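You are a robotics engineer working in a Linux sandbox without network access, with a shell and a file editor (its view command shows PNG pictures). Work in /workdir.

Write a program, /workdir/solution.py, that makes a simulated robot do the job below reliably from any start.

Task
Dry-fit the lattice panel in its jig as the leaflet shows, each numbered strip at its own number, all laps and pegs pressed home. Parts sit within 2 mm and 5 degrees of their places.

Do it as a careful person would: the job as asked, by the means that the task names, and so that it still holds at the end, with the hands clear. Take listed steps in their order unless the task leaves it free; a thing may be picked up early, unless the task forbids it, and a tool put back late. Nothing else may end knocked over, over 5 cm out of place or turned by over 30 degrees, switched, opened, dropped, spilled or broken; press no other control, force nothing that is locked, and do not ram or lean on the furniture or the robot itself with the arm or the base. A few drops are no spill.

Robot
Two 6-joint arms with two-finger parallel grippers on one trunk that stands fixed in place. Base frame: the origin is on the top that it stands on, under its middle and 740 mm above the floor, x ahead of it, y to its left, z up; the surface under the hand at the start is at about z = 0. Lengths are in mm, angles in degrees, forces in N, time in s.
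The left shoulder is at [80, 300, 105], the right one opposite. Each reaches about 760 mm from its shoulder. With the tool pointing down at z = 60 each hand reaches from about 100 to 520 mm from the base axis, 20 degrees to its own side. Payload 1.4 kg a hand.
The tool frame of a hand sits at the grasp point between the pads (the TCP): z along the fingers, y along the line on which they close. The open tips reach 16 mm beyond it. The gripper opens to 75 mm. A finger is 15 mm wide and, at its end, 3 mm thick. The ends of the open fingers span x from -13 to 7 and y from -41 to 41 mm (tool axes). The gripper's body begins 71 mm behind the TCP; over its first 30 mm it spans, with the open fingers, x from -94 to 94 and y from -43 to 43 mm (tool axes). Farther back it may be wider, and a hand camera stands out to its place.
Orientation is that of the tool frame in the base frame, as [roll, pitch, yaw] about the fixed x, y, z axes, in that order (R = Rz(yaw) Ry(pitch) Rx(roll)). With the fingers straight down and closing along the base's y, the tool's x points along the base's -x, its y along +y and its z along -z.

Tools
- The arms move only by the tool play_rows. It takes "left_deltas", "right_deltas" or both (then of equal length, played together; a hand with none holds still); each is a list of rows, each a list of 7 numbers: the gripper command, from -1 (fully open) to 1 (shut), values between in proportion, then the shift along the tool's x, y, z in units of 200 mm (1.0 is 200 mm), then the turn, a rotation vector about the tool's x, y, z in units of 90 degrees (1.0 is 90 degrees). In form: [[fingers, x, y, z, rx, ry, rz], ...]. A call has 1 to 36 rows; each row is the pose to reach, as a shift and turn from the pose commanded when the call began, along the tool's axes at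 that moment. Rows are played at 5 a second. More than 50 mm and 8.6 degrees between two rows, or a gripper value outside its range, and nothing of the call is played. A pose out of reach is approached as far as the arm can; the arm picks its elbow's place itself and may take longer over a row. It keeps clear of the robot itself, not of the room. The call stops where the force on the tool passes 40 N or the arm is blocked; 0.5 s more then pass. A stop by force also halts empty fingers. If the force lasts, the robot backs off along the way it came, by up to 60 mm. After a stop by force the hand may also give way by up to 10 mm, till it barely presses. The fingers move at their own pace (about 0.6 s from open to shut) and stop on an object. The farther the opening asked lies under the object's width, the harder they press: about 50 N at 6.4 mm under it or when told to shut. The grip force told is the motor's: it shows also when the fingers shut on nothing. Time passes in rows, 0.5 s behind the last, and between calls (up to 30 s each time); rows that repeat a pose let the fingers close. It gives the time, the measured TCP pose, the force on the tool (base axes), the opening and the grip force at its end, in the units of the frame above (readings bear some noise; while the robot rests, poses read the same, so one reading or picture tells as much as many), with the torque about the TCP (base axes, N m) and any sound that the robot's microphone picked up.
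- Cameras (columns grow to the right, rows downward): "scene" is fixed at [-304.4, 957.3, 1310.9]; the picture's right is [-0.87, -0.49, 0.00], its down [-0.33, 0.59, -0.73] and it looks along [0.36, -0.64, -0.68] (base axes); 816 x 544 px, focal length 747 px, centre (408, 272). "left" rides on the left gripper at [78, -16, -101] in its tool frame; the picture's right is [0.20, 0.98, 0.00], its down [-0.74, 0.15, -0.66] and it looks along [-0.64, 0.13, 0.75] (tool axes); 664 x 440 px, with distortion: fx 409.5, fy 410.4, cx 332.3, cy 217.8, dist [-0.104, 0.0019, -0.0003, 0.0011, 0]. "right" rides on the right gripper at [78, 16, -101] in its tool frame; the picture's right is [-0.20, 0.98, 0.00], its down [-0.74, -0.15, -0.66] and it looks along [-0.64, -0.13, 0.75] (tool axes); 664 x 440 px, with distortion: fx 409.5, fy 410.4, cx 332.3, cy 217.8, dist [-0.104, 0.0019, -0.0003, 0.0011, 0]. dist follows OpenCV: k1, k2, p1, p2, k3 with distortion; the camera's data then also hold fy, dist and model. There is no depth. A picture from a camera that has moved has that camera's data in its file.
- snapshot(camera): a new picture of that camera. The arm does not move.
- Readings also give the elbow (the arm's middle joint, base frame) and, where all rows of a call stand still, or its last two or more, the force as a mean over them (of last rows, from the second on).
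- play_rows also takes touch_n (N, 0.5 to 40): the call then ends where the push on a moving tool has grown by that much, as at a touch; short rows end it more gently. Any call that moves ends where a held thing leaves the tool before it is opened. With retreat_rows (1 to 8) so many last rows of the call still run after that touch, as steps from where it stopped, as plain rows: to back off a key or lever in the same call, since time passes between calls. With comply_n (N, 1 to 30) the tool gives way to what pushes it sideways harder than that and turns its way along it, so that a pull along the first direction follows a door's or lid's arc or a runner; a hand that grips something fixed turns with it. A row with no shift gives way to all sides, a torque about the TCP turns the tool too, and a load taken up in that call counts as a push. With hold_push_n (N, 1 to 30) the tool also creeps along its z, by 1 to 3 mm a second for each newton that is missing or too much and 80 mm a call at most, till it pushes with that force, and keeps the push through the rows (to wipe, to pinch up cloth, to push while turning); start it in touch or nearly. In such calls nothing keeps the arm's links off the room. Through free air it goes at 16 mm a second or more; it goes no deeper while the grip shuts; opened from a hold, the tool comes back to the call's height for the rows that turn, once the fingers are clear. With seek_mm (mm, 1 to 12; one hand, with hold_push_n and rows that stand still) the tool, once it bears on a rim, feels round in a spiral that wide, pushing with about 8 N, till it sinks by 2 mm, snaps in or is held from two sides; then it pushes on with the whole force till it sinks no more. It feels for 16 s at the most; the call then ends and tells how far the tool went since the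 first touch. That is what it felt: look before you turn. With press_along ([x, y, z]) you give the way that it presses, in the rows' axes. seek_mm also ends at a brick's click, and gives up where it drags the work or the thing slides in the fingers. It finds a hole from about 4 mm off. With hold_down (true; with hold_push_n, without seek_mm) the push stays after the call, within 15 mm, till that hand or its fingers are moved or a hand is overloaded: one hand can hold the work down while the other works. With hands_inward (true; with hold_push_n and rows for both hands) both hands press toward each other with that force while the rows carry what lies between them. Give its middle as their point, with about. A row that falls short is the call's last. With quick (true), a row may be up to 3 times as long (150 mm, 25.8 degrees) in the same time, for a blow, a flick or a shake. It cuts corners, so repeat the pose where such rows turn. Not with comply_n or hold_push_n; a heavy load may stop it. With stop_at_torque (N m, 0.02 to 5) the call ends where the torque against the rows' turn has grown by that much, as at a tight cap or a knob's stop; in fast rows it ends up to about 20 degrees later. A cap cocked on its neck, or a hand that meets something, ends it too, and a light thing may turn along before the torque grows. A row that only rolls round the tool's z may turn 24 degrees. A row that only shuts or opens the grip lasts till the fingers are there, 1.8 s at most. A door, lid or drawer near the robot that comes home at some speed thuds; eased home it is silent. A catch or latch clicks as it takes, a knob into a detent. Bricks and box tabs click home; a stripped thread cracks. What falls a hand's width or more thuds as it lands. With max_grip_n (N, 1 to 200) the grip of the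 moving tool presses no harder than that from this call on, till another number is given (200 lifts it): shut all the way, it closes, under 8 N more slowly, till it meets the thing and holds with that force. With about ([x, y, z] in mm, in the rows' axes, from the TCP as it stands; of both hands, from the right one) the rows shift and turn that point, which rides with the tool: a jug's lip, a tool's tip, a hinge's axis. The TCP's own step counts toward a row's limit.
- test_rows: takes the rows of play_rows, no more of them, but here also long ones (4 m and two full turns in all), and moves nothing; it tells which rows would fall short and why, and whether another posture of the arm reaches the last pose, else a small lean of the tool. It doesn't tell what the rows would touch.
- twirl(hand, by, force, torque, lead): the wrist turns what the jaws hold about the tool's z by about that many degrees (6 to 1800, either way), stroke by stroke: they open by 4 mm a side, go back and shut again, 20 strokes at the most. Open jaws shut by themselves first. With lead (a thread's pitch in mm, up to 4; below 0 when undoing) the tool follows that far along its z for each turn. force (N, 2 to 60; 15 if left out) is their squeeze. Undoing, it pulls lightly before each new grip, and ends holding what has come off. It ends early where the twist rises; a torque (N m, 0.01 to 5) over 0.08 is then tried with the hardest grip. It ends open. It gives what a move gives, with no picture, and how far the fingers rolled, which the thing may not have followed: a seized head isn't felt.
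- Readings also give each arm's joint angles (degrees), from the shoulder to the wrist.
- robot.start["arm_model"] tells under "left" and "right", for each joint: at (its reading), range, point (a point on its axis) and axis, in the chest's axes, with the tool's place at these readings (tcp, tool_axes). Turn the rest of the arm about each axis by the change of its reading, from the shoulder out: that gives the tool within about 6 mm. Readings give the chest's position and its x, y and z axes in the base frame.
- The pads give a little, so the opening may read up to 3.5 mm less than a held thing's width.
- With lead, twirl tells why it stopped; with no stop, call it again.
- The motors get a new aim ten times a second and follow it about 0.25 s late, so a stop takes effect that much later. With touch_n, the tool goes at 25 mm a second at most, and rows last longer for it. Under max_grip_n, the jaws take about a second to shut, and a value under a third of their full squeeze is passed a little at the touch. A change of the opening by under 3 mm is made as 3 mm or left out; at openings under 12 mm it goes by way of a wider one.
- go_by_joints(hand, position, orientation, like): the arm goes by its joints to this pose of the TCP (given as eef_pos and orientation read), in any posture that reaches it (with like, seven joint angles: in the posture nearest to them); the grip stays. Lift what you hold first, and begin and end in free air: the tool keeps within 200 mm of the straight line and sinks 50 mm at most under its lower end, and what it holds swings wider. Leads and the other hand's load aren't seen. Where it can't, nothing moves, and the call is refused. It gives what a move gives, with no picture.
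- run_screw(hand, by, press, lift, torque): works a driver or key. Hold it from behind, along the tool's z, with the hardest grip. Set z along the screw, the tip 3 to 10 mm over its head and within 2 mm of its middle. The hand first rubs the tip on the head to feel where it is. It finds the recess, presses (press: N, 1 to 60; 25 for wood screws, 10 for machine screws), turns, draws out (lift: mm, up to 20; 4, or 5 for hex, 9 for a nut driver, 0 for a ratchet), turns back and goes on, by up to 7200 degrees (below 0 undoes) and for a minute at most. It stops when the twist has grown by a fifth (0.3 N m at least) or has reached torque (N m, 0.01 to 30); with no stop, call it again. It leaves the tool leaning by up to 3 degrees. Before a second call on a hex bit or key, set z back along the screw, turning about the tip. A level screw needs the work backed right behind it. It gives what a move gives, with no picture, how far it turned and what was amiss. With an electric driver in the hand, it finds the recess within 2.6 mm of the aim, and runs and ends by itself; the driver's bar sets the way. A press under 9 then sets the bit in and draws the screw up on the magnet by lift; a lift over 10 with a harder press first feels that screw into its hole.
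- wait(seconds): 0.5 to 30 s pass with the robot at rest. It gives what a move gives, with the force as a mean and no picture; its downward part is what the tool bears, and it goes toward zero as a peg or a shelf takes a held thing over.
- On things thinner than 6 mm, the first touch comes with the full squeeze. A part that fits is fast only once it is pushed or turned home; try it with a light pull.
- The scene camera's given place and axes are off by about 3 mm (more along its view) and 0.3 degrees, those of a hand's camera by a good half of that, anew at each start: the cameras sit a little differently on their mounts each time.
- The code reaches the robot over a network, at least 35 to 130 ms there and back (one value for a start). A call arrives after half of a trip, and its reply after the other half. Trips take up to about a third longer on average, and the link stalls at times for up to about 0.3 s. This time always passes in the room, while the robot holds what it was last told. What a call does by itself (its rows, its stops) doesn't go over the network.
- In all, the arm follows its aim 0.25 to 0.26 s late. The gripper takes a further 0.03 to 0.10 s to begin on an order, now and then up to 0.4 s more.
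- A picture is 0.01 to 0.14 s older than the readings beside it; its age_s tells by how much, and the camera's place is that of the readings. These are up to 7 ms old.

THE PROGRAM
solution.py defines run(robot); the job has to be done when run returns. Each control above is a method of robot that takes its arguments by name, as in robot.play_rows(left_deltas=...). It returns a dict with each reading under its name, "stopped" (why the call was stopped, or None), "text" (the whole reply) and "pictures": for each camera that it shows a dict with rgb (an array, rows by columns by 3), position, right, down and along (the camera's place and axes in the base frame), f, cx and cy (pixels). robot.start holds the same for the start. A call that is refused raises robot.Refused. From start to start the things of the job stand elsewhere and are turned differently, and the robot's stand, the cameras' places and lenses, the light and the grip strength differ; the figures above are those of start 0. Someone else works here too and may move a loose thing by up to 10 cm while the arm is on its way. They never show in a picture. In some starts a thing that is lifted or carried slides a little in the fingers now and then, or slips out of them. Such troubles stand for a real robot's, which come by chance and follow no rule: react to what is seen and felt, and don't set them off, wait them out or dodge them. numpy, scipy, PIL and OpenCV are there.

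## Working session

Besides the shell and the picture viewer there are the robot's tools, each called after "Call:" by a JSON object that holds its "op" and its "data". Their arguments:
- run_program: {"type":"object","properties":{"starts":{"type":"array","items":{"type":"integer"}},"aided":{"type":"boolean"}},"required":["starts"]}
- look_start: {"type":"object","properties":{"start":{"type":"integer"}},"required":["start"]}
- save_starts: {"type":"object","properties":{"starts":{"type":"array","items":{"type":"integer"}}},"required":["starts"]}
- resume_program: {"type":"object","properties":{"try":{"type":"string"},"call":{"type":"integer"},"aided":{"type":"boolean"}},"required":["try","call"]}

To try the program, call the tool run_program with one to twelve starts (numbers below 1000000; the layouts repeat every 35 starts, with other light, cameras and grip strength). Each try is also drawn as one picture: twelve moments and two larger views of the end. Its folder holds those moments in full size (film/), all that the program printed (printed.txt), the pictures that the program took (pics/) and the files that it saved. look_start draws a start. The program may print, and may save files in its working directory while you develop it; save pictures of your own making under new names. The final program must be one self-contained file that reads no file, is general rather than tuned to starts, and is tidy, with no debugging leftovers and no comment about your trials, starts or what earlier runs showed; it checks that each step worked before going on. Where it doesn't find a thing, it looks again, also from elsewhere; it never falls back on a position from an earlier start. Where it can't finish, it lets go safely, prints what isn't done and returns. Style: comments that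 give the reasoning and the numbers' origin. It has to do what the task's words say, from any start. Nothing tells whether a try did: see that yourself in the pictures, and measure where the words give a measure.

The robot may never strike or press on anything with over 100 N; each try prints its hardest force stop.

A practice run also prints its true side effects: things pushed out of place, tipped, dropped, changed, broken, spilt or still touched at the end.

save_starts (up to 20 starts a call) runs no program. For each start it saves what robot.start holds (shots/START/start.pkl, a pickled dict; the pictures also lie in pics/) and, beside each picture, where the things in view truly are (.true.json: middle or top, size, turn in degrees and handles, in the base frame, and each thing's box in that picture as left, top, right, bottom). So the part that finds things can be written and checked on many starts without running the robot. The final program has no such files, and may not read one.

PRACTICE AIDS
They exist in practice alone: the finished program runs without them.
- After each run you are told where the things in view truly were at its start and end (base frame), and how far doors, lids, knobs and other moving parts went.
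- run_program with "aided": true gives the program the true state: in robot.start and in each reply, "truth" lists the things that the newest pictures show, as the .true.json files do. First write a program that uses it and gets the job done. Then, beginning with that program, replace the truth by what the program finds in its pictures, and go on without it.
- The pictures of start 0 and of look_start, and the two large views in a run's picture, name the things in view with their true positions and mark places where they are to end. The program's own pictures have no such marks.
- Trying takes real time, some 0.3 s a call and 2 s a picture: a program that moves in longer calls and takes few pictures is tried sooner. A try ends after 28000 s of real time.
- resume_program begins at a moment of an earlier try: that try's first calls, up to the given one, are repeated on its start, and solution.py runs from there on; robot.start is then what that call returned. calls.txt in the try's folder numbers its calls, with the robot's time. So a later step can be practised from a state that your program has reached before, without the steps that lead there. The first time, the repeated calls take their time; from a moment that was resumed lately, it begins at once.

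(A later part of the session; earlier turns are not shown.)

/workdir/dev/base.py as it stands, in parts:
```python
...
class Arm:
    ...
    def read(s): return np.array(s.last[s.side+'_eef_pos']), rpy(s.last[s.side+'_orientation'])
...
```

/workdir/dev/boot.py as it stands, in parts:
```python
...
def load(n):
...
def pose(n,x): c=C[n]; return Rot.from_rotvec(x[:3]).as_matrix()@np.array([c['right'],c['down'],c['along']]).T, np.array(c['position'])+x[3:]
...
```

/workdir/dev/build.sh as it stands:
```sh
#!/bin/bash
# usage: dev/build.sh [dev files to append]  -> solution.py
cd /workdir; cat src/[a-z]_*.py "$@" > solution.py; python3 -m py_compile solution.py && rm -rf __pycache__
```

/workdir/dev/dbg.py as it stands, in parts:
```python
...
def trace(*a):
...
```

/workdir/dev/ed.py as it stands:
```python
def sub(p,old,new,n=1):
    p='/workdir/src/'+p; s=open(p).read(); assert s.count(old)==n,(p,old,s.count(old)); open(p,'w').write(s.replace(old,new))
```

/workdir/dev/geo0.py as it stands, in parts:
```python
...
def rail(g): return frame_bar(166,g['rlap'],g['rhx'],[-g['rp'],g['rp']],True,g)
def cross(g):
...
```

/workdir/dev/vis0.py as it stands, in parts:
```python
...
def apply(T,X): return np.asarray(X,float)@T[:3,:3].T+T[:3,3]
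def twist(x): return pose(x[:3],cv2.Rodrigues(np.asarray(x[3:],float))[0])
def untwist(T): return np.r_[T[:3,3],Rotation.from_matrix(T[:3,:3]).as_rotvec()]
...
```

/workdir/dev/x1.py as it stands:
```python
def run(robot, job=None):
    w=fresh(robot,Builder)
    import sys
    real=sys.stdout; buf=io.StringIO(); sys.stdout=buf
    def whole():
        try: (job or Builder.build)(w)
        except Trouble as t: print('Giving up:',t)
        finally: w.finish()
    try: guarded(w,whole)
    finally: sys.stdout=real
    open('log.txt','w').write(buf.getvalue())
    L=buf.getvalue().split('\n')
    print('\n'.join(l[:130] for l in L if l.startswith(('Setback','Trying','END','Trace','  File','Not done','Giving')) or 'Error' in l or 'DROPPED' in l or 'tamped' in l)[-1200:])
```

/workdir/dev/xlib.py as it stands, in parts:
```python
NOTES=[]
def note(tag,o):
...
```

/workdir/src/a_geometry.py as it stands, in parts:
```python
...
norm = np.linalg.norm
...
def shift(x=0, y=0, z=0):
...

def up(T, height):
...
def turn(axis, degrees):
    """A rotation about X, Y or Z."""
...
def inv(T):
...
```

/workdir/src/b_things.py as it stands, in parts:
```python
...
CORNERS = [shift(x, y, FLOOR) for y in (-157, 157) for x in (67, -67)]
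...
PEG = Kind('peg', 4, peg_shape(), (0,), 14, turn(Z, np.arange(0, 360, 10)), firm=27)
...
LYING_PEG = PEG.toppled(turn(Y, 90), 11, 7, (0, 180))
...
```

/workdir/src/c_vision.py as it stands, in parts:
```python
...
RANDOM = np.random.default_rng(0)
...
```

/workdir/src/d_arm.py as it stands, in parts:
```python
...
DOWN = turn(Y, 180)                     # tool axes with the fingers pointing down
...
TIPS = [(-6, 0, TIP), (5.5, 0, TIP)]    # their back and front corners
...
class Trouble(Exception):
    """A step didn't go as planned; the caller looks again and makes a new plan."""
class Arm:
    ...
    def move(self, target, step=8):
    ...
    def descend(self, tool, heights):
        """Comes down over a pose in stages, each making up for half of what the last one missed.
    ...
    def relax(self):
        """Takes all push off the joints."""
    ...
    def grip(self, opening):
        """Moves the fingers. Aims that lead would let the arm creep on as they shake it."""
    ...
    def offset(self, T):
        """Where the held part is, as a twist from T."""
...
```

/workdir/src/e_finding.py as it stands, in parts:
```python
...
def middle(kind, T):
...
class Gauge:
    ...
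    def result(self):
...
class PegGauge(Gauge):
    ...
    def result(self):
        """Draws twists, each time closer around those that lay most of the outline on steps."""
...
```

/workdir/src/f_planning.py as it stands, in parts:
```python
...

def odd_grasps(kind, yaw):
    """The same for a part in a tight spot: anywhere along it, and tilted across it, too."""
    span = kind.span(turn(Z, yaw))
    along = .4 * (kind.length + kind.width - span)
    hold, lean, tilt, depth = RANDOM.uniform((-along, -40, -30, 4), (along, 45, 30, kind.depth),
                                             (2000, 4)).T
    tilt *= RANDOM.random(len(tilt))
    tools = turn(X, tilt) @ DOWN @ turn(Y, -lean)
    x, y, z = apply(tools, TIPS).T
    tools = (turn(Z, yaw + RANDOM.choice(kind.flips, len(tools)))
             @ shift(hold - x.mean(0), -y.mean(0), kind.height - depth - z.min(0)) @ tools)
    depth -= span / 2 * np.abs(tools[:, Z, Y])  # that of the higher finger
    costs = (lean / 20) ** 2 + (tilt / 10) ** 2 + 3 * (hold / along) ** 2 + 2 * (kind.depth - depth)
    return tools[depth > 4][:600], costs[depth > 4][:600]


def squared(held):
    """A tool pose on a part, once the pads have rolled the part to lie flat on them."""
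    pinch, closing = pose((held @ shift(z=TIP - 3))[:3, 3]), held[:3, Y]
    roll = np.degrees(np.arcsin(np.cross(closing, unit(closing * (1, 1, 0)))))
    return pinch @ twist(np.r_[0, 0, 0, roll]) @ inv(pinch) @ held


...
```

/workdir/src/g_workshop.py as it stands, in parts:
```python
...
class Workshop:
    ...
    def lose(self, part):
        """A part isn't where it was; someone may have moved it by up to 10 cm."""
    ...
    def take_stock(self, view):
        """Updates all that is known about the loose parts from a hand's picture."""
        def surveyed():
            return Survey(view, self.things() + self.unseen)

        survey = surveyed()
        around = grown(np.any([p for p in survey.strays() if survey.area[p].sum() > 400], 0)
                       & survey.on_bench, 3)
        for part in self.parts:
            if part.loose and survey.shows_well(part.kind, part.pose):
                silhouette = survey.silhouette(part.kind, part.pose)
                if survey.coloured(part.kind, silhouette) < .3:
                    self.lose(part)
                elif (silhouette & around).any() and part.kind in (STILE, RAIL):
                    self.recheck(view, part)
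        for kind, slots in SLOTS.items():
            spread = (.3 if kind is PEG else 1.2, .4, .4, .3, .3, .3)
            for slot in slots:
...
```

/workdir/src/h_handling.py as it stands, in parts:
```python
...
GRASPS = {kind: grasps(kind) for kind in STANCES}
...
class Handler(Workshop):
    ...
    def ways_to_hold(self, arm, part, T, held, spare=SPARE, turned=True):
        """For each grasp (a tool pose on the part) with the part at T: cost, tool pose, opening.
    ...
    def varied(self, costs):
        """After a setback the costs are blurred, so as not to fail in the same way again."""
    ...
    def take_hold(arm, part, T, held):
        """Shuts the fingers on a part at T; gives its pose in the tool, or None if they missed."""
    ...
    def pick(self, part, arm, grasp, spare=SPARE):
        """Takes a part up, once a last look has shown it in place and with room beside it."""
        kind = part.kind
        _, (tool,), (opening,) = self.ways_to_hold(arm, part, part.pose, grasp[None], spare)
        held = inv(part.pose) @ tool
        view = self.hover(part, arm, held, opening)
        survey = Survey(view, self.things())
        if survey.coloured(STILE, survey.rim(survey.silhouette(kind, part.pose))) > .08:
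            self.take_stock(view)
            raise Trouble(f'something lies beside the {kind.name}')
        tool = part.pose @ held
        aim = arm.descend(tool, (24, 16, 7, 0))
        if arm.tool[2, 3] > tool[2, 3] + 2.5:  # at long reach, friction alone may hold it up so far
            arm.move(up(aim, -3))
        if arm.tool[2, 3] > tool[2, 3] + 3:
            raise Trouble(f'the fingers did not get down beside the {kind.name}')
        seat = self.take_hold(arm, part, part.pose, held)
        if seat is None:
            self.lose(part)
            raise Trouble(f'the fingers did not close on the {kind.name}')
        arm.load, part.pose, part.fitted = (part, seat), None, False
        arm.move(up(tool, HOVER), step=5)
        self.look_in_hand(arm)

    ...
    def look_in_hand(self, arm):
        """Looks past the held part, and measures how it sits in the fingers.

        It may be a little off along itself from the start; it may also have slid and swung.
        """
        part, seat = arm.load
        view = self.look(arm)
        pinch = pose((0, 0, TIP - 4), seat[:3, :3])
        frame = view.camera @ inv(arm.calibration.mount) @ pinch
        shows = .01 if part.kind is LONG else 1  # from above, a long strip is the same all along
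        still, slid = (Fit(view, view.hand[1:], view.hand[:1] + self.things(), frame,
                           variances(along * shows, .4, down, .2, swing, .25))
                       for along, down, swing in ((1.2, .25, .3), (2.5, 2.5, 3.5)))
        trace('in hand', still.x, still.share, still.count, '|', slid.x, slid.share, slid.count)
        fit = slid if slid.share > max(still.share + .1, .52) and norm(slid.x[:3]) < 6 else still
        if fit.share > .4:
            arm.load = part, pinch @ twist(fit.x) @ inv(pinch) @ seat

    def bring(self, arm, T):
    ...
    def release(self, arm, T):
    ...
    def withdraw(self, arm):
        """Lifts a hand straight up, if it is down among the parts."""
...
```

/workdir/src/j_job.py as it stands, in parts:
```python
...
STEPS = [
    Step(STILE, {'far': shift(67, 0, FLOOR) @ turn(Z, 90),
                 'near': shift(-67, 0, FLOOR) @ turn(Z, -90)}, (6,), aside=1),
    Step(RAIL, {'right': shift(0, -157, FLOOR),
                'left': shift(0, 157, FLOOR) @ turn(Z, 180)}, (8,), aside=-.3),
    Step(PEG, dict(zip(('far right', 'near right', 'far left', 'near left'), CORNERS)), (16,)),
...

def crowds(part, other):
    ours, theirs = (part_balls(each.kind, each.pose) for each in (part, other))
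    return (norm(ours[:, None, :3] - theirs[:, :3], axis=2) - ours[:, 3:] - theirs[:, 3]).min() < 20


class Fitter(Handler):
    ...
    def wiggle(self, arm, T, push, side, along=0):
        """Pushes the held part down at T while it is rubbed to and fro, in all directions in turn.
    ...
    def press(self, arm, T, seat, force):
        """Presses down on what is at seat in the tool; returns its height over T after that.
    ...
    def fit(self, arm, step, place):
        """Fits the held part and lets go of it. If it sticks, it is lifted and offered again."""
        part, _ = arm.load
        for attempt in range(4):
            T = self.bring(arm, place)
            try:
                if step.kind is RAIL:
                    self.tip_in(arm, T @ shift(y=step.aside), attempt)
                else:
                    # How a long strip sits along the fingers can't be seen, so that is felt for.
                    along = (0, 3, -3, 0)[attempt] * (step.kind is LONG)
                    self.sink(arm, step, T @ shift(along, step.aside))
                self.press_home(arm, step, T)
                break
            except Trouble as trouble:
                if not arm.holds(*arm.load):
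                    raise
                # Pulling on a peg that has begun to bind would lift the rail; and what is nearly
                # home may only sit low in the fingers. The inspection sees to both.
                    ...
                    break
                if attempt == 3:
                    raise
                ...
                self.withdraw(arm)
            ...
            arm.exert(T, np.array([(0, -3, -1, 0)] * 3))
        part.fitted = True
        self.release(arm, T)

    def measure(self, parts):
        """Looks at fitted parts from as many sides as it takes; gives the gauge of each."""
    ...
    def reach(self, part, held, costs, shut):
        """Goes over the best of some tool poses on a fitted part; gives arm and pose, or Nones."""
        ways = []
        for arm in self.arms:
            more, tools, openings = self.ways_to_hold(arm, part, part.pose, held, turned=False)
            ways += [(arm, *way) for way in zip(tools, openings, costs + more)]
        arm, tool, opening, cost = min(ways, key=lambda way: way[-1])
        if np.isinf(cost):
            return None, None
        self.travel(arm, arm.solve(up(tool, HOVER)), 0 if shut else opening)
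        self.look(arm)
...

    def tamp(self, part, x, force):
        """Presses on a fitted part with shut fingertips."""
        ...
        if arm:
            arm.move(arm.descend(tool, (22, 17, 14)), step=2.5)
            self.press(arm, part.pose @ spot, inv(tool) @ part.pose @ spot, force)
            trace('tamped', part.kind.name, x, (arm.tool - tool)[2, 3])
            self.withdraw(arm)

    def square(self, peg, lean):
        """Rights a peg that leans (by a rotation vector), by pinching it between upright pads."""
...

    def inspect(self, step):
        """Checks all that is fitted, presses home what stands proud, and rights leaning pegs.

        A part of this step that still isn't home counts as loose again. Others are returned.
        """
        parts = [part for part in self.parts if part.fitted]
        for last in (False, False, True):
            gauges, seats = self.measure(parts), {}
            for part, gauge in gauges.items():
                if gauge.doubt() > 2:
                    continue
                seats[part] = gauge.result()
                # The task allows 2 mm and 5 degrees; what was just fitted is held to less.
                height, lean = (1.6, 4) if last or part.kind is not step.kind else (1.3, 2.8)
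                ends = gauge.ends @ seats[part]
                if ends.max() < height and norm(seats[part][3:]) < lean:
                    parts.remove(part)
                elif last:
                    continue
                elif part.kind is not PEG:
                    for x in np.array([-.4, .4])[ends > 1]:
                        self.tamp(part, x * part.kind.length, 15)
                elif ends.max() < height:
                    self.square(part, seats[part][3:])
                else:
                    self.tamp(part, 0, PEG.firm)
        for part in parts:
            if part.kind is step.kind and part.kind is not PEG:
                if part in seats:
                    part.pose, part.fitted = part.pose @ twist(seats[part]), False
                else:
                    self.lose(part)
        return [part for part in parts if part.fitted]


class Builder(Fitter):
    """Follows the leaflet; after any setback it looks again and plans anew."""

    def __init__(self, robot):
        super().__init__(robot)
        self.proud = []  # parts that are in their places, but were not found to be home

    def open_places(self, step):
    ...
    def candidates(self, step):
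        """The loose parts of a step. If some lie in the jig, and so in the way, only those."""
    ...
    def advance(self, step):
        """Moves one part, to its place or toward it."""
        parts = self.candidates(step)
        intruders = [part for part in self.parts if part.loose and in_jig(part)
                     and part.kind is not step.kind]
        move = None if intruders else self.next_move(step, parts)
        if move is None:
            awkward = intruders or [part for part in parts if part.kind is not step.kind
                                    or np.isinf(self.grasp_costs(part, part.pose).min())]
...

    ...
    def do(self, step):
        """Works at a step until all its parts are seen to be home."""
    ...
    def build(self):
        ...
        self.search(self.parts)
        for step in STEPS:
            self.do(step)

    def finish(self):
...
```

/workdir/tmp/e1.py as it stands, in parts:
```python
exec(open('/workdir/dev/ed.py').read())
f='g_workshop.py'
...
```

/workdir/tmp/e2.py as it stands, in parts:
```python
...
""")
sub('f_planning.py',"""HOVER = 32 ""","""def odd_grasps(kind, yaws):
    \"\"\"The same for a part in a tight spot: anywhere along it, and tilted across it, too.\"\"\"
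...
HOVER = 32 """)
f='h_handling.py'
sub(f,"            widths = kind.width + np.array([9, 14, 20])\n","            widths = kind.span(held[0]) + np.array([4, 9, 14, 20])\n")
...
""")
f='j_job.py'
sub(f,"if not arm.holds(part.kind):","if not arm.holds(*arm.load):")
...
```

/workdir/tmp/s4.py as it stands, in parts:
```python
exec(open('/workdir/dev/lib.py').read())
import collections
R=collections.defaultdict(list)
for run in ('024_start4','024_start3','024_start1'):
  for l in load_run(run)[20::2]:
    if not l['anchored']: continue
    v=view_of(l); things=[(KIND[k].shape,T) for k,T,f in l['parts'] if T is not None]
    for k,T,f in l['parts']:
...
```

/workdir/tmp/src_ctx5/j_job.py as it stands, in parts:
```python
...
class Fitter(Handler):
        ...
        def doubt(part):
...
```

```bash
cd /workdir && cat > tmp/e4.py <<'EOF'
exec(open('/workdir/dev/ed.py').read())
def between(f,a0,b0,new):
    a=open('/workdir/src/'+f).read(); assert a.count(a0)==1,(a0,a.count(a0)); i=a.index(a0); j=a.index(b0,i); open('/workdir/src/'+f,'w').write(a[:i]+new+a[j:])
open('/workdir/dev/ed.py','a').write('''
def between(f,a0,b0,new):
    a=open('/workdir/src/'+f).read(); assert a.count(a0)==1,(a0,a.count(a0)); i=a.index(a0); j=a.index(b0,i); open('/workdir/src/'+f,'w').write(a[:i]+new+a[j:])
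''')
between('f_planning.py','def odd_grasps','def squared','''def odd_grasps(kind, yaw):
    """The same for a part in a tight spot: anywhere along it, and tilted across it, too."""
    span = kind.span(turn(Z, yaw))
    along = .4 * (kind.length + kind.width - span)
    least = 5.5 if kind is LYING_PEG else 4  # the fingers would ride up over its round top
    hold, lean, tilt, depth = RANDOM.uniform((-along, -40, -30, least), (along, 45, 30, kind.depth),
                                             (4000, 4)).T
    tilt *= RANDOM.random(len(tilt))
    tools = turn(X, tilt) @ DOWN @ turn(Y, -lean)
    x, y, z = apply(tools, TIPS).T
    tools = (turn(Z, yaw + RANDOM.choice(kind.flips, len(tools)))
             @ shift(hold - x.mean(0), -y.mean(0), kind.height - depth - z.min(0)) @ tools)
    # One finger is higher than the other, and its lowest corner may lie beyond the part's end.
    beyond = (np.abs(hold - x.mean(0) + np.choose(z.argmin(0), x)) - along + 2).clip(0)
    depth -= span / 2 * np.abs(tools[:, Z, Y]) + beyond * np.abs(np.tan(np.radians(lean)))
    costs = (lean / 20) ** 2 + (tilt / 10) ** 2 + 3 * (hold / along) ** 2 + 2 * (kind.depth - depth)
    return tools[depth > least][:600], costs[depth > least][:600]


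''')
f='h_handling.py'
sub(f,"""        if arm.tool[2, 3] > tool[2, 3] + 2.5:  # at long reach, friction alone may hold it up so far
            arm.move(up(aim, -3))
""","""        # At long reach friction alone may hold it up; for a lying peg it has to touch the ground.
        if arm.tool[2, 3] > tool[2, 3] + 2.5 or kind is LYING_PEG:
            arm.move(up(aim, -3))
""")
sub(f,"""            arm.load = part, pinch @ twist(fit.x) @ inv(pinch) @ seat
""","""            seat = pinch @ twist(fit.x) @ inv(pinch) @ seat
            arm.load = part, twist(untwist(seat))  # or rounding errors would treble each time
""")
f='j_job.py'
sub(f,'''def crowds(''','''def hole_under(part):
    """The corner in whose hole a loose peg stands or leans, or None. Lying there, it is lower."""
    x, y, z = middle(part.kind, part.pose)[:3, 3]
    return next((T for T in CORNERS
                 if part.kind.upright is PEG and z > 37 and norm(T[:2, 3] - (x, y)) < 12), None)


def crowds(''')
between(f,"                # Pulling on a peg that has begun","                if attempt == 3:","""                # What is nearly home may only sit low in the fingers; the inspection sees to that.
                height = arm.offset(T)[Z]
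                if height < (11 if part.kind is PEG else 3):
                    break
                if part.kind is PEG and height < 17:  # it may bind already, and would lift the rail
                    self.release(arm, up(T, height))
                    self.lose(part)
                    raise
""")
sub(f,"""        part.fitted = True
        self.release(arm, T)

    def measure""","""        part.fitted, astray = True, norm(arm.offset(T)[:2]) > 5
        self.release(arm, T)
        if part.kind is PEG and astray:  # it may have swung over in the fingers instead
            self.square(part, np.zeros(3))

    def measure""")
sub(f,"""            more, tools, openings = self.ways_to_hold(arm, part, part.pose, held, turned=False)
""","""            more, tools, openings = self.ways_to_hold(arm, part, part.pose, held,
                                                      SPARE if shut else 20, turned=False)
""")
between(f,"    def square(self","    def inspect",'''    def pinch(self, peg, lean):
        """Rights a peg that leans in its hole (by a rotation vector); gives the arm that has it."""
        held, costs = GRASPS[PEG]
        held = (PEG.alike[:, None] @ held).reshape(-1, 4, 4)
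        left = (peg.pose @ held)[:, :3, Y] @ lean  # the pads can't right it about their own axis
        costs = self.varied(np.resize(costs, len(held))) + left ** 2
        arm, tool = self.reach(peg, held, costs, shut=False)
        if arm:
            arm.descend(tool, (24, 16, 7, 0))
            trace('pinch', peg.pose[:3, 3], lean, tool[:3, Y] @ lean)
            seat = self.take_hold(arm, peg, peg.pose, inv(peg.pose) @ tool)
            if seat is None:
                self.lose(peg)
                raise Trouble('a peg is not in its hole')
            arm.load, peg.pose = (peg, seat), None
        return arm

    def square(self, peg, lean):
        T = peg.pose
        if arm := self.pinch(peg, lean):
            self.release(arm, T)

    def drive(self, peg, T):
        """Presses in a loose peg that stands in its hole's mouth. Lifting it would lift the rail."""
        lean = np.cross((0, 0, 3.5), (middle(peg.kind, peg.pose) - T)[:3, 3])  # degrees per mm
        peg.kind, peg.pose = PEG, up(T, 14)
        if not (arm := self.pinch(peg, lean)):
            raise Trouble('a peg can not be reached')
        try:
            for side in (1.5, 2, 2.5, 3):
                self.wiggle(arm, up(T, arm.offset(T)[Z]), 3, side)
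                note('~', arm.offset(T))
                if self.press(arm, T, arm.load[1], PEG.firm) < 3:
                    break
        finally:
            note('P', arm.offset(T))
            peg.fitted = True
            self.release(arm, T)

''')
between(f,"        A part of this step that still isn't home","class Builder",'''        A part of this step that still isn't home counts as loose again. Others are returned.
        """
        parts = [part for part in self.parts if part.fitted]
        for last in (False, False, True):
            gauges, seats = self.measure(parts), {}
            for part, gauge in gauges.items():
                seat = gauge.result()
                ends = gauge.ends @ seat
                # Nothing can be deeper than its place: such a fit has found something else.
                if gauge.doubt() > 2 or ends.min() < -3 or ends.max() > 18:
                    if part.kind is PEG and not last:
                        self.square(part, np.zeros(3))  # which tells whether it is there at all
                    continue
                seats[part] = seat
                # The task allows 2 mm and 5 degrees; what was just fitted is held to less.
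                height, lean = (1.6, 4) if last or part.kind is not step.kind else (1.3, 2.8)
                if ends.max() < height and norm(seat[3:]) < lean:
                    parts.remove(part)
                elif last:
                    continue
                elif part.kind is not PEG:
                    for x in np.array([-.4, .4])[ends > 1]:
                        self.tamp(part, x * part.kind.length, 15)
                elif ends.max() < height:
                    self.square(part, seat[3:])
                elif ends.max() < 9:
                    self.tamp(part, 0, PEG.firm)
                else:
                    self.drive(part, part.pose)
        for part in parts:
            if part.kind is step.kind and part.kind is not PEG:
                if part in seats:
                    part.pose, part.fitted = part.pose @ twist(seats[part]), False
                else:
                    self.lose(part)
        return [part for part in parts if part.fitted]


''')
sub(f,"""        parts = self.candidates(step)
        intruders =""","""        parts = self.candidates(step)
        for part in parts:
            if hole_under(part) is not None:
                self.drive(part, hole_under(part))
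                return
        intruders =""")
sub(f,"""        for step in STEPS:
            self.do(step)
""","""        for _ in range(2 * len(STEPS)):  # an inspection may show that an earlier step is undone
            for step in [step for step in STEPS if self.open_places(step)][:1]:
                self.do(step)
""")
EOF
python3 tmp/e4.py; grep -n "def release" -A8 src/h_handling.py
```

```text
311:    def release(self, arm, T):
312-        part, seat = arm.load
313-        arm.relax()
314-        arm.load, part.pose = None, T
315-        arm.grip(part.kind.span(inv(seat)) + SPARE)
316-        arm.move(up(arm.planned, HOVER), step=6)
317-
318-    def withdraw(self, arm):
319-        """Lifts a hand straight up, if it is down among the parts."""
```

```bash
cd /workdir && cat > tmp/e5.py <<'EOF'
exec(open('/workdir/dev/ed.py').read())
f='j_job.py'
between(f,"    def pinch(self","    def inspect",'''    def pinch(self, peg, lean):
        """Rights a peg that leans in its hole (by a rotation vector); gives the arm and the seat."""
        held, costs = GRASPS[PEG]
        held = (PEG.alike[:, None] @ held).reshape(-1, 4, 4)
        left = (peg.pose @ held)[:, :3, Y] @ lean  # the pads can't right it about their own axis
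        costs = self.varied(np.resize(costs, len(held))) + left ** 2
        arm, tool = self.reach(peg, held, costs, shut=False)
        arm.descend(tool, (24, 16, 7, 0))
        trace('pinch', peg.pose[:3, 3], lean, tool[:3, Y] @ lean)
        seat = self.take_hold(arm, peg, peg.pose, inv(peg.pose) @ tool)
        if seat is None:
            self.lose(peg)
            raise Trouble('a peg is not in its hole')
        return arm, seat

    def square(self, peg, lean):
        """Pinches a fitted peg and lets go of it again."""
        arm, _ = self.pinch(peg, lean)
        arm.relax()
        arm.grip(PEG.width + 20)
        self.withdraw(arm)

    def drive(self, peg, T):
        """Presses in a peg that stands in its hole's mouth. Lifting it would lift the rail."""
        lean = np.cross((0, 0, 3.5), (middle(peg.kind, peg.pose) - T)[:3, 3])  # degrees per mm
        peg.kind, peg.pose, peg.fitted = PEG, up(T, 14), False
        arm, seat = self.pinch(peg, lean)
        arm.load = peg, seat
        try:
            for side in (1.5, 2, 2.5, 3):
                self.wiggle(arm, up(T, arm.offset(T)[Z]), 3, side)
                note('~', arm.offset(T))
                if self.press(arm, T, seat, PEG.firm) < 3:
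                    break
        finally:  # the inspection tells how far it went in
            note('P', arm.offset(T))
            peg.fitted = True
            self.release(arm, T)

''')
sub(f,"""        for part in parts:
            if hole_under(part) is not None:""","""        for part in self.parts:
            if part.loose and hole_under(part) is not None:""")
sub(f,'''gives arm and pose, or Nones."""''','''gives the arm and the pose."""''')
sub(f,"""        if np.isinf(cost):
            return None, None
""","""        if np.isinf(cost):
            raise Trouble(f'no hand gets at the {part.kind.name}')
""")
sub(f,"""        if arm:
            arm.move(arm.descend(tool, (22, 17, 14)), step=2.5)
            self.press(arm, part.pose @ spot, inv(tool) @ part.pose @ spot, force)
            trace('tamped', part.kind.name, x, (arm.tool - tool)[2, 3])
            self.withdraw(arm)
""","""        arm.move(arm.descend(tool, (22, 17, 14)), step=2.5)
        self.press(arm, part.pose @ spot, inv(tool) @ part.pose @ spot, force)
        trace('tamped', part.kind.name, x, (arm.tool - tool)[2, 3])
        self.withdraw(arm)
""")
EOF
sed -n '/def inspect/,/^class Builder/p' src/j_job.py | head -5
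```

```text
    def inspect(self, step):
        """Checks all that is fitted, presses home what stands proud, and rights leaning pegs.

        A part of this step that still isn't home counts as loose again. Others are returned.
        """
```

```bash
cd /workdir && cat > tmp/e5.py <<'EOF'
exec(open('/workdir/dev/ed.py').read())
f='j_job.py'
between(f,"    def pinch(self","    def inspect",'''    def pinch(self, peg, lean):
        """Rights a peg that leans in its hole (by a rotation vector); gives the arm and the seat."""
        held, costs = GRASPS[PEG]
        held = (PEG.alike[:, None] @ held).reshape(-1, 4, 4)
        left = (peg.pose @ held)[:, :3, Y] @ lean  # the pads can't right it about their own axis
        costs = self.varied(np.resize(costs, len(held))) + left ** 2
        arm, tool = self.reach(peg, held, costs, shut=False)
        if not arm:
            return None, None
        arm.descend(tool, (24, 16, 7, 0))
        trace('pinch', peg.pose[:3, 3], lean, tool[:3, Y] @ lean)
        seat = self.take_hold(arm, peg, peg.pose, inv(peg.pose) @ tool)
        if seat is None:
            self.lose(peg)
            raise Trouble('a peg is not in its hole')
        return arm, seat

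    def square(self, peg, lean):
        """Pinches a fitted peg and lets go of it again."""
        arm, _ = self.pinch(peg, lean)
        if arm:
            arm.relax()
            arm.grip(PEG.width + 20)
            self.withdraw(arm)

    def drive(self, peg, T):
        """Presses in a peg that stands in its hole's mouth. Lifting it would lift the rail."""
        lean = np.cross((0, 0, 3.5), (middle(peg.kind, peg.pose) - T)[:3, 3])  # degrees per mm
        peg.kind, peg.pose, peg.fitted = PEG, up(T, 14), False
        arm, seat = self.pinch(peg, lean)
        if not arm:
            raise Trouble('no hand gets at a peg')
        arm.load = peg, seat
        try:
            for side in (1.5, 2, 2.5, 3):
                self.wiggle(arm, up(T, arm.offset(T)[Z]), 3, side)
                note('~', arm.offset(T))
                if self.press(arm, T, seat, PEG.firm) < 3:
                    break
        finally:  # the inspection tells how far it went in
            note('P', arm.offset(T))
            peg.fitted = True
            self.release(arm, T)

''')
sub(f,"""        for part in parts:
            if hole_under(part) is not None:""","""        for part in self.parts:
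            if part.loose and hole_under(part) is not None:""")
EOF
python3 tmp/e5.py
# shorter console output: only the end of the story
python3 - <<'EOF'
p='/workdir/dev/x1.py'; s=open(p).read()
i=s.index("    print('\\n'.join(l[:130]")
s=s[:i]+'''    import collections
    C=collections.Counter(l[:70].replace('Setback: ','').replace('Trying again, as ','retry ').replace(' out of the fingers','').replace('the ','') for l in L if l.startswith(('Setback','Trying')))
    print(' '.join('%dx %s'%(n,l) for l,n in C.items()))
    print('\\n'.join(l[:130] for l in L if l.startswith(('END','Trace','  File','Not done','Giving')) or 'Error' in l)[-900:])
'''
open(p,'w').write(s)
EOF
cat > dev/keep.sh <<'EOF'
#!/bin/bash
# hard-links a run's pictures to keep/, which survives restarts; with -r puts them back
cd /workdir
if [ "$1" = -r ]; then for d in keep/*; do b=$(basename $d); [ -d runs/$b/pics ] || cp -al $d runs/$b/pics; done; exit; fi
mkdir -p keep; for d in runs/$1*; do b=$(basename $d); [ -d keep/$b ] || cp -al $d/pics keep/$b; done; du -sh keep
EOF
chmod +x dev/keep.sh
dev/build.sh dev/dbg.py dev/xlib.py dev/x1.py dev/drop.py dev/x12.py; python3 dev/lint.py solution.py | grep -v "too long" | head
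```

```text
unused top ['resumed', 'os', 'listing']
unread attrs {'__class__', 'weights', 'dropping'}
shadow line {'rows'}
shadow __init__ {'rows'}
shadow true_joints {'play'}
shadow sweep {'rows'}
shadow placements {'rows'}
shadow clearance {'load'}
shadow route {'load'}
shadow travel {'load'}
```

Call:
{"op": "run_program", "data": {"starts": [9,10,12,13,14,15], "aided": true}}

```text
start 9: the program ran to its end; ended at 2865 s after 1359 calls; force stops 0; side effects: none; picture: runs/045_start9/film.png
truly, at the start (base frame, mm): frame stile middle [281.0, -224.0, 8.0], turned -7.0 degrees; frame rail middle [606.0, -389.0, 8.0], turned 135.0 degrees; frame stile middle [324.0, -303.0, 8.0], turned -2.0 degrees; frame rail middle [412.0, -441.0, 8.0], turned 91.0 degrees; numbered cross strip middle [165.0, 407.0, 9.0], turned 95.0 degrees; numbered cross strip middle [253.0, 305.0, 16.0], turned -90.0 degrees; numbered cross strip middle [294.0, 305.0, 16.0], turned -90.0 degrees; numbered cross strip middle [335.0, 305.0, 16.0], turned -90.0 degrees; numbered cross strip middle [376.0, 305.0, 16.0], turned -90.0 degrees; numbered cross strip middle [417.0, 305.0, 16.0], turned -90.0 degrees; numbered cross strip middle [458.0, 305.0, 16.0], turned -90.0 degrees; long notched strip middle [461.0, 15.0, 16.0], turned -90.0 degrees; long notched strip middle [499.0, 15.0, 16.0], turned -90.0 degrees; corner peg middle [267.0, 420.0, 23.0], turned -90.0 degrees; corner peg middle [312.0, 420.0, 23.0], turned -90.0 degrees; corner peg middle [357.0, 420.0, 23.0], turned -90.0 degrees
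truly, at the end (base frame, mm): frame stile middle [243.0, 15.0, 20.0], turned -90.0 degrees; frame rail middle [310.0, 172.0, 20.0], turned 180.0 degrees; frame stile middle [377.0, 15.0, 20.0], turned 90.0 degrees; frame rail middle [309.0, -142.0, 20.0], turned 0.0 degrees; numbered cross strip middle [309.0, 15.0, 21.0], turned 0.0 degrees; numbered cross strip middle [310.0, 123.0, 21.0], turned -180.0 degrees; numbered cross strip middle [309.0, -57.0, 21.0], turned -180.0 degrees; numbered cross strip middle [309.0, 51.0, 21.0], turned 0.0 degrees; numbered cross strip middle [309.0, -93.0, 21.0], turned -180.0 degrees; numbered cross strip middle [310.0, 87.0, 21.0], turned 0.0 degrees; numbered cross strip middle [309.0, -21.0, 21.0], turned -180.0 degrees; long notched strip middle [291.0, 15.0, 21.0], turned 90.0 degrees; long notched strip middle [328.0, 15.0, 21.0], turned -90.0 degrees; corner peg middle [376.0, 172.0, 30.0], turned -140.0 degrees; corner peg middle [242.0, 172.0, 30.0], turned -75.0 degrees; hold-down arm middle [255.0, 688.0, 16.0], turned -90.0 degrees
1x rail has slipped. 2x peg has slipped. 5x peg is not where it was. 2x cross strip has slipped. 1x long strip has slipped.
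END calls 1359 pics 230 cpu 164

start 10: the program ran to its end; ended at 2174 s after 1072 calls; force stops 0; side effects: none; picture: runs/045_start10/film.png
truly, at the start (base frame, mm): frame stile middle [482.0, -410.0, 8.0], turned -9.0 degrees; frame rail middle [117.0, -448.0, 8.0], turned 63.0 degrees; frame stile middle [392.0, -610.0, 8.0], turned -16.0 degrees; frame rail middle [483.0, -491.0, 8.0], turned -3.0 degrees; numbered cross strip middle [171.0, 262.0, 9.0], turned -133.0 degrees; numbered cross strip middle [253.0, 155.0, 16.0], turned -90.0 degrees; numbered cross strip middle [294.0, 155.0, 16.0], turned -90.0 degrees; numbered cross strip middle [335.0, 155.0, 16.0], turned -90.0 degrees; numbered cross strip middle [376.0, 155.0, 16.0], turned -90.0 degrees; numbered cross strip middle [417.0, 155.0, 16.0], turned -90.0 degrees; numbered cross strip middle [458.0, 155.0, 16.0], turned -90.0 degrees; long notched strip middle [461.0, -135.0, 16.0], turned -90.0 degrees; long notched strip middle [499.0, -135.0, 16.0], turned -90.0 degrees; corner peg middle [267.0, 270.0, 23.0], turned -90.0 degrees; corner peg middle [312.0, 270.0, 23.0], turned -90.0 degrees; corner peg middle [357.0, 270.0, 23.0], turned -90.0 degrees
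truly, at the end (base frame, mm): frame stile middle [377.0, -135.0, 20.0], turned 90.0 degrees; frame rail middle [310.0, 22.0, 20.0], turned 180.0 degrees; frame stile middle [243.0, -135.0, 20.0], turned -90.0 degrees; frame rail middle [310.0, -292.0, 20.0], turned 0.0 degrees; numbered cross strip middle [310.0, -135.0, 21.0], turned 0.0 degrees; numbered cross strip middle [310.0, -27.0, 21.0], turned 0.0 degrees; numbered cross strip middle [310.0, -207.0, 21.0], turned 180.0 degrees; numbered cross strip middle [310.0, -99.0, 21.0], turned 0.0 degrees; numbered cross strip middle [310.0, -243.0, 21.0], turned 180.0 degrees; numbered cross strip middle [310.0, -63.0, 21.0], turned 0.0 degrees; numbered cross strip middle [310.0, -171.0, 21.0], turned 0.0 degrees; long notched strip middle [328.0, -135.0, 21.0], turned -90.0 degrees; long notched strip middle [292.0, -135.0, 21.0], turned -90.0 degrees; corner peg middle [376.0, -293.0, 30.0], turned -120.0 degrees; corner peg middle [243.0, -293.0, 30.0], turned 110.0 degrees; corner peg middle [376.0, 21.0, 30.0], turned -120.0 degrees
3x stile has slipped. 1x retry rail does not go home. 3x cross strip has slipped. 1x retry cross strip is stuck 5 mm over its place. 1x cross strip is not where it was.
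END calls 1072 pics 161 cpu 107

start 12: the program ran to its end; ended at 2196 s after 1089 calls; force stops 0; side effects: none; picture: runs/045_start12/film.png
truly, at the start (base frame, mm): frame stile middle [337.0, -310.0, 8.0], turned 0.0 degrees; frame rail middle [277.0, -533.0, 8.0], turned 113.0 degrees; frame stile middle [279.0, -376.0, 8.0], turned 180.0 degrees; frame rail middle [415.0, -542.0, 8.0], turned 48.0 degrees; numbered cross strip middle [212.0, 205.0, 16.0], turned -90.0 degrees; numbered cross strip middle [253.0, 205.0, 16.0], turned -90.0 degrees; numbered cross strip middle [294.0, 205.0, 16.0], turned -90.0 degrees; numbered cross strip middle [335.0, 205.0, 16.0], turned -90.0 degrees; numbered cross strip middle [376.0, 205.0, 16.0], turned -90.0 degrees; numbered cross strip middle [417.0, 205.0, 16.0], turned -90.0 degrees; numbered cross strip middle [458.0, 205.0, 16.0], turned -90.0 degrees; long notched strip middle [461.0, -85.0, 16.0], turned -90.0 degrees; long notched strip middle [499.0, -85.0, 16.0], turned -90.0 degrees; corner peg middle [267.0, 320.0, 23.0], turned -90.0 degrees; corner peg middle [312.0, 320.0, 23.0], turned -90.0 degrees; corner peg middle [357.0, 320.0, 23.0], turned -90.0 degrees
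truly, at the end (base frame, mm): frame stile middle [377.0, -85.0, 20.0], turned 90.0 degrees; frame rail middle [309.0, 72.0, 20.0], turned 180.0 degrees; frame stile middle [243.0, -85.0, 20.0], turned -90.0 degrees; frame rail middle [310.0, -242.0, 20.0], turned 0.0 degrees; numbered cross strip middle [310.0, -86.0, 21.0], turned 0.0 degrees; numbered cross strip middle [309.0, 22.0, 21.0], turned 0.0 degrees; numbered cross strip middle [310.0, -158.0, 21.0], turned -180.0 degrees; numbered cross strip middle [310.0, -50.0, 21.0], turned 0.0 degrees; numbered cross strip middle [310.0, -194.0, 21.0], turned -180.0 degrees; numbered cross strip middle [310.0, -14.0, 21.0], turned 0.0 degrees; numbered cross strip middle [310.0, -122.0, 21.0], turned 0.0 degrees; long notched strip middle [327.0, -85.0, 21.0], turned -90.0 degrees; long notched strip middle [292.0, -86.0, 21.0], turned -90.0 degrees; corner peg middle [243.0, -242.0, 30.0], turned -108.0 degrees; corner peg middle [242.0, 72.0, 30.0], turned 1.0 degrees; corner peg middle [377.0, 72.0, 30.0], turned -126.0 degrees
2x peg has slipped. 1x other hand did not get hold of peg. 4x cross strip has slipped. 1x fingers did not get down beside cross strip.
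END calls 1089 pics 163 cpu 117

start 13: the program ran to its end; ended at 1931 s after 933 calls; force stops 0; side effects: none; picture: runs/045_start13/film.png
truly, at the start (base frame, mm): frame stile middle [410.0, -390.0, 8.0], turned 1.0 degrees; frame rail middle [423.0, -602.0, 8.0], turned 179.0 degrees; frame stile middle [360.0, -446.0, 8.0], turned 0.0 degrees; frame rail middle [464.0, -503.0, 8.0], turned 6.0 degrees; numbered cross strip middle [170.0, 123.0, 9.0], turned -95.0 degrees; numbered cross strip middle [253.0, 155.0, 16.0], turned -90.0 degrees; numbered cross strip middle [294.0, 155.0, 16.0], turned -90.0 degrees; numbered cross strip middle [335.0, 155.0, 16.0], turned -90.0 degrees; numbered cross strip middle [376.0, 155.0, 16.0], turned -90.0 degrees; numbered cross strip middle [417.0, 155.0, 16.0], turned -90.0 degrees; numbered cross strip middle [458.0, 155.0, 16.0], turned -90.0 degrees; long notched strip middle [461.0, -135.0, 16.0], turned -90.0 degrees; long notched strip middle [499.0, -135.0, 16.0], turned -90.0 degrees; corner peg middle [357.0, 270.0, 23.0], turned -90.0 degrees; corner peg middle [402.0, 270.0, 23.0], turned -90.0 degrees; star knob middle [360.0, 528.0, 12.0], turned -90.0 degrees
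truly, at the end (base frame, mm): frame stile middle [243.0, -135.0, 20.0], turned -90.0 degrees; frame rail middle [309.0, 22.0, 20.0], turned 180.0 degrees; frame stile middle [377.0, -135.0, 20.0], turned 90.0 degrees; frame rail middle [310.0, -292.0, 20.0], turned 0.0 degrees; numbered cross strip middle [309.0, -28.0, 21.0], turned -180.0 degrees; numbered cross strip middle [310.0, -208.0, 21.0], turned -180.0 degrees; numbered cross strip middle [309.0, -100.0, 21.0], turned 0.0 degrees; numbered cross strip middle [310.0, -244.0, 21.0], turned -180.0 degrees; numbered cross strip middle [309.0, -64.0, 21.0], turned 0.0 degrees; numbered cross strip middle [310.0, -172.0, 21.0], turned 0.0 degrees; long notched strip middle [328.0, -135.0, 21.0], turned -90.0 degrees; long notched strip middle [291.0, -136.0, 21.0], turned -90.0 degrees; corner peg middle [376.0, 22.0, 30.0], turned 129.0 degrees; hold-down arm middle [255.0, 538.0, 16.0], turned -90.0 degrees; hold-down arm middle [255.0, 598.0, 16.0], turned -90.0 degrees; star knob middle [360.0, 528.0, 12.0], turned -90.0 degrees
1x rail has slipped. 3x peg has slipped. 2x cross strip has slipped.
END calls 933 pics 142 cpu 133

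start 14: the program ran to its end; ended at 2930 s after 1419 calls; force stops 0; side effects: none; picture: runs/045_start14/film.png
truly, at the start (base frame, mm): frame stile middle [270.0, -378.0, 8.0], turned -1.0 degrees; frame stile middle [281.0, -432.0, 8.0], turned 0.0 degrees; frame rail middle [527.0, -487.0, 8.0], turned -176.0 degrees; numbered cross strip middle [62.0, 143.0, 9.0], turned -165.0 degrees; numbered cross strip middle [203.0, 155.0, 16.0], turned -90.0 degrees; numbered cross strip middle [244.0, 155.0, 16.0], turned -90.0 degrees; numbered cross strip middle [285.0, 155.0, 16.0], turned -90.0 degrees; numbered cross strip middle [326.0, 155.0, 16.0], turned -90.0 degrees; numbered cross strip middle [367.0, 155.0, 16.0], turned -90.0 degrees; numbered cross strip middle [408.0, 155.0, 16.0], turned -90.0 degrees; long notched strip middle [411.0, -135.0, 16.0], turned -90.0 degrees; long notched strip middle [449.0, -135.0, 16.0], turned -90.0 degrees; corner peg middle [217.0, 270.0, 23.0], turned -90.0 degrees; corner peg middle [262.0, 270.0, 23.0], turned -90.0 degrees; corner peg middle [307.0, 270.0, 23.0], turned -90.0 degrees; corner peg middle [352.0, 270.0, 23.0], turned -90.0 degrees
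truly, at the end (base frame, mm): frame stile middle [327.0, -135.0, 20.0], turned 90.0 degrees; frame rail middle [259.0, -292.0, 20.0], turned 0.0 degrees; frame stile middle [193.0, -135.0, 20.0], turned -90.0 degrees; frame rail middle [260.0, 22.0, 20.0], turned 180.0 degrees; numbered cross strip middle [260.0, -135.0, 21.0], turned 0.0 degrees; numbered cross strip middle [260.0, -27.0, 21.0], turned 0.0 degrees; numbered cross strip middle [260.0, -207.0, 21.0], turned 180.0 degrees; numbered cross strip middle [260.0, -99.0, 21.0], turned 0.0 degrees; numbered cross strip middle [260.0, -243.0, 21.0], turned 180.0 degrees; numbered cross strip middle [260.0, -63.0, 21.0], turned 0.0 degrees; numbered cross strip middle [260.0, -171.0, 21.0], turned 0.0 degrees; long notched strip middle [278.0, -135.0, 21.0], turned -90.0 degrees; long notched strip middle [242.0, -135.0, 21.0], turned -90.0 degrees; corner peg middle [326.0, -292.0, 30.0], turned -5.0 degrees; corner peg middle [192.0, 22.0, 30.0], turned -102.0 degrees; corner peg middle [192.0, -292.0, 30.0], turned -92.0 degrees
6x peg has slipped. 6x other hand did not get hold of peg. 1x stopped in row 23 (right hand): held thing left tool; 1x cross strip is not where it was.
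END calls 1419 pics 202 cpu 225

start 15: the program ran to its end; ended at 3748 s after 1693 calls; force stops 0; side effects: none; picture: runs/045_start15/film.png
truly, at the start (base frame, mm): frame stile middle [208.0, -639.0, 8.0], turned -174.0 degrees; frame rail middle [263.0, -540.0, 8.0], turned -12.0 degrees; frame stile middle [282.0, -453.0, 8.0], turned -3.0 degrees; frame rail middle [575.0, -532.0, 8.0], turned 32.0 degrees; numbered cross strip middle [161.0, 75.0, 9.0], turned -58.0 degrees; numbered cross strip middle [253.0, 105.0, 16.0], turned -90.0 degrees; numbered cross strip middle [294.0, 105.0, 16.0], turned -90.0 degrees; numbered cross strip middle [335.0, 105.0, 16.0], turned -90.0 degrees; numbered cross strip middle [376.0, 105.0, 16.0], turned -90.0 degrees; numbered cross strip middle [417.0, 105.0, 16.0], turned -90.0 degrees; numbered cross strip middle [458.0, 105.0, 16.0], turned -90.0 degrees; long notched strip middle [461.0, -185.0, 16.0], turned -90.0 degrees; long notched strip middle [499.0, -185.0, 16.0], turned -90.0 degrees; corner peg middle [357.0, 220.0, 23.0], turned -90.0 degrees; corner peg middle [402.0, 220.0, 23.0], turned -90.0 degrees; star knob middle [360.0, 478.0, 12.0], turned -90.0 degrees
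truly, at the end (base frame, mm): frame stile middle [243.0, -185.0, 20.0], turned -90.0 degrees; frame rail middle [310.0, -342.0, 20.0], turned 0.0 degrees; frame stile middle [377.0, -185.0, 20.0], turned 90.0 degrees; frame rail middle [310.0, -28.0, 20.0], turned 180.0 degrees; numbered cross strip middle [310.0, -185.0, 21.0], turned 180.0 degrees; numbered cross strip middle [310.0, -77.0, 21.0], turned 180.0 degrees; numbered cross strip middle [310.0, -257.0, 21.0], turned 180.0 degrees; numbered cross strip middle [310.0, -149.0, 21.0], turned 180.0 degrees; numbered cross strip middle [310.0, -293.0, 21.0], turned 180.0 degrees; numbered cross strip middle [310.0, -113.0, 21.0], turned 0.0 degrees; numbered cross strip middle [310.0, -221.0, 21.0], turned 180.0 degrees; long notched strip middle [328.0, -185.0, 21.0], turned -90.0 degrees; long notched strip middle [292.0, -185.0, 21.0], turned -90.0 degrees; corner peg middle [377.0, -28.0, 30.0], turned 123.0 degrees; corner peg middle [243.0, -28.0, 30.0], turned -130.0 degrees; hold-down arm middle [255.0, 488.0, 16.0], turned -90.0 degrees
2x peg has slipped. 1x peg is not where it was. 3x cross strip has slipped. 3x cross strip is not where it was. 1x long strip has slipped. 1x long strip is not where it was.
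END calls 1693 pics 325 cpu 274
```

```bash
cd /workdir && dev/keep.sh 045
```

```text
490M	keep
```

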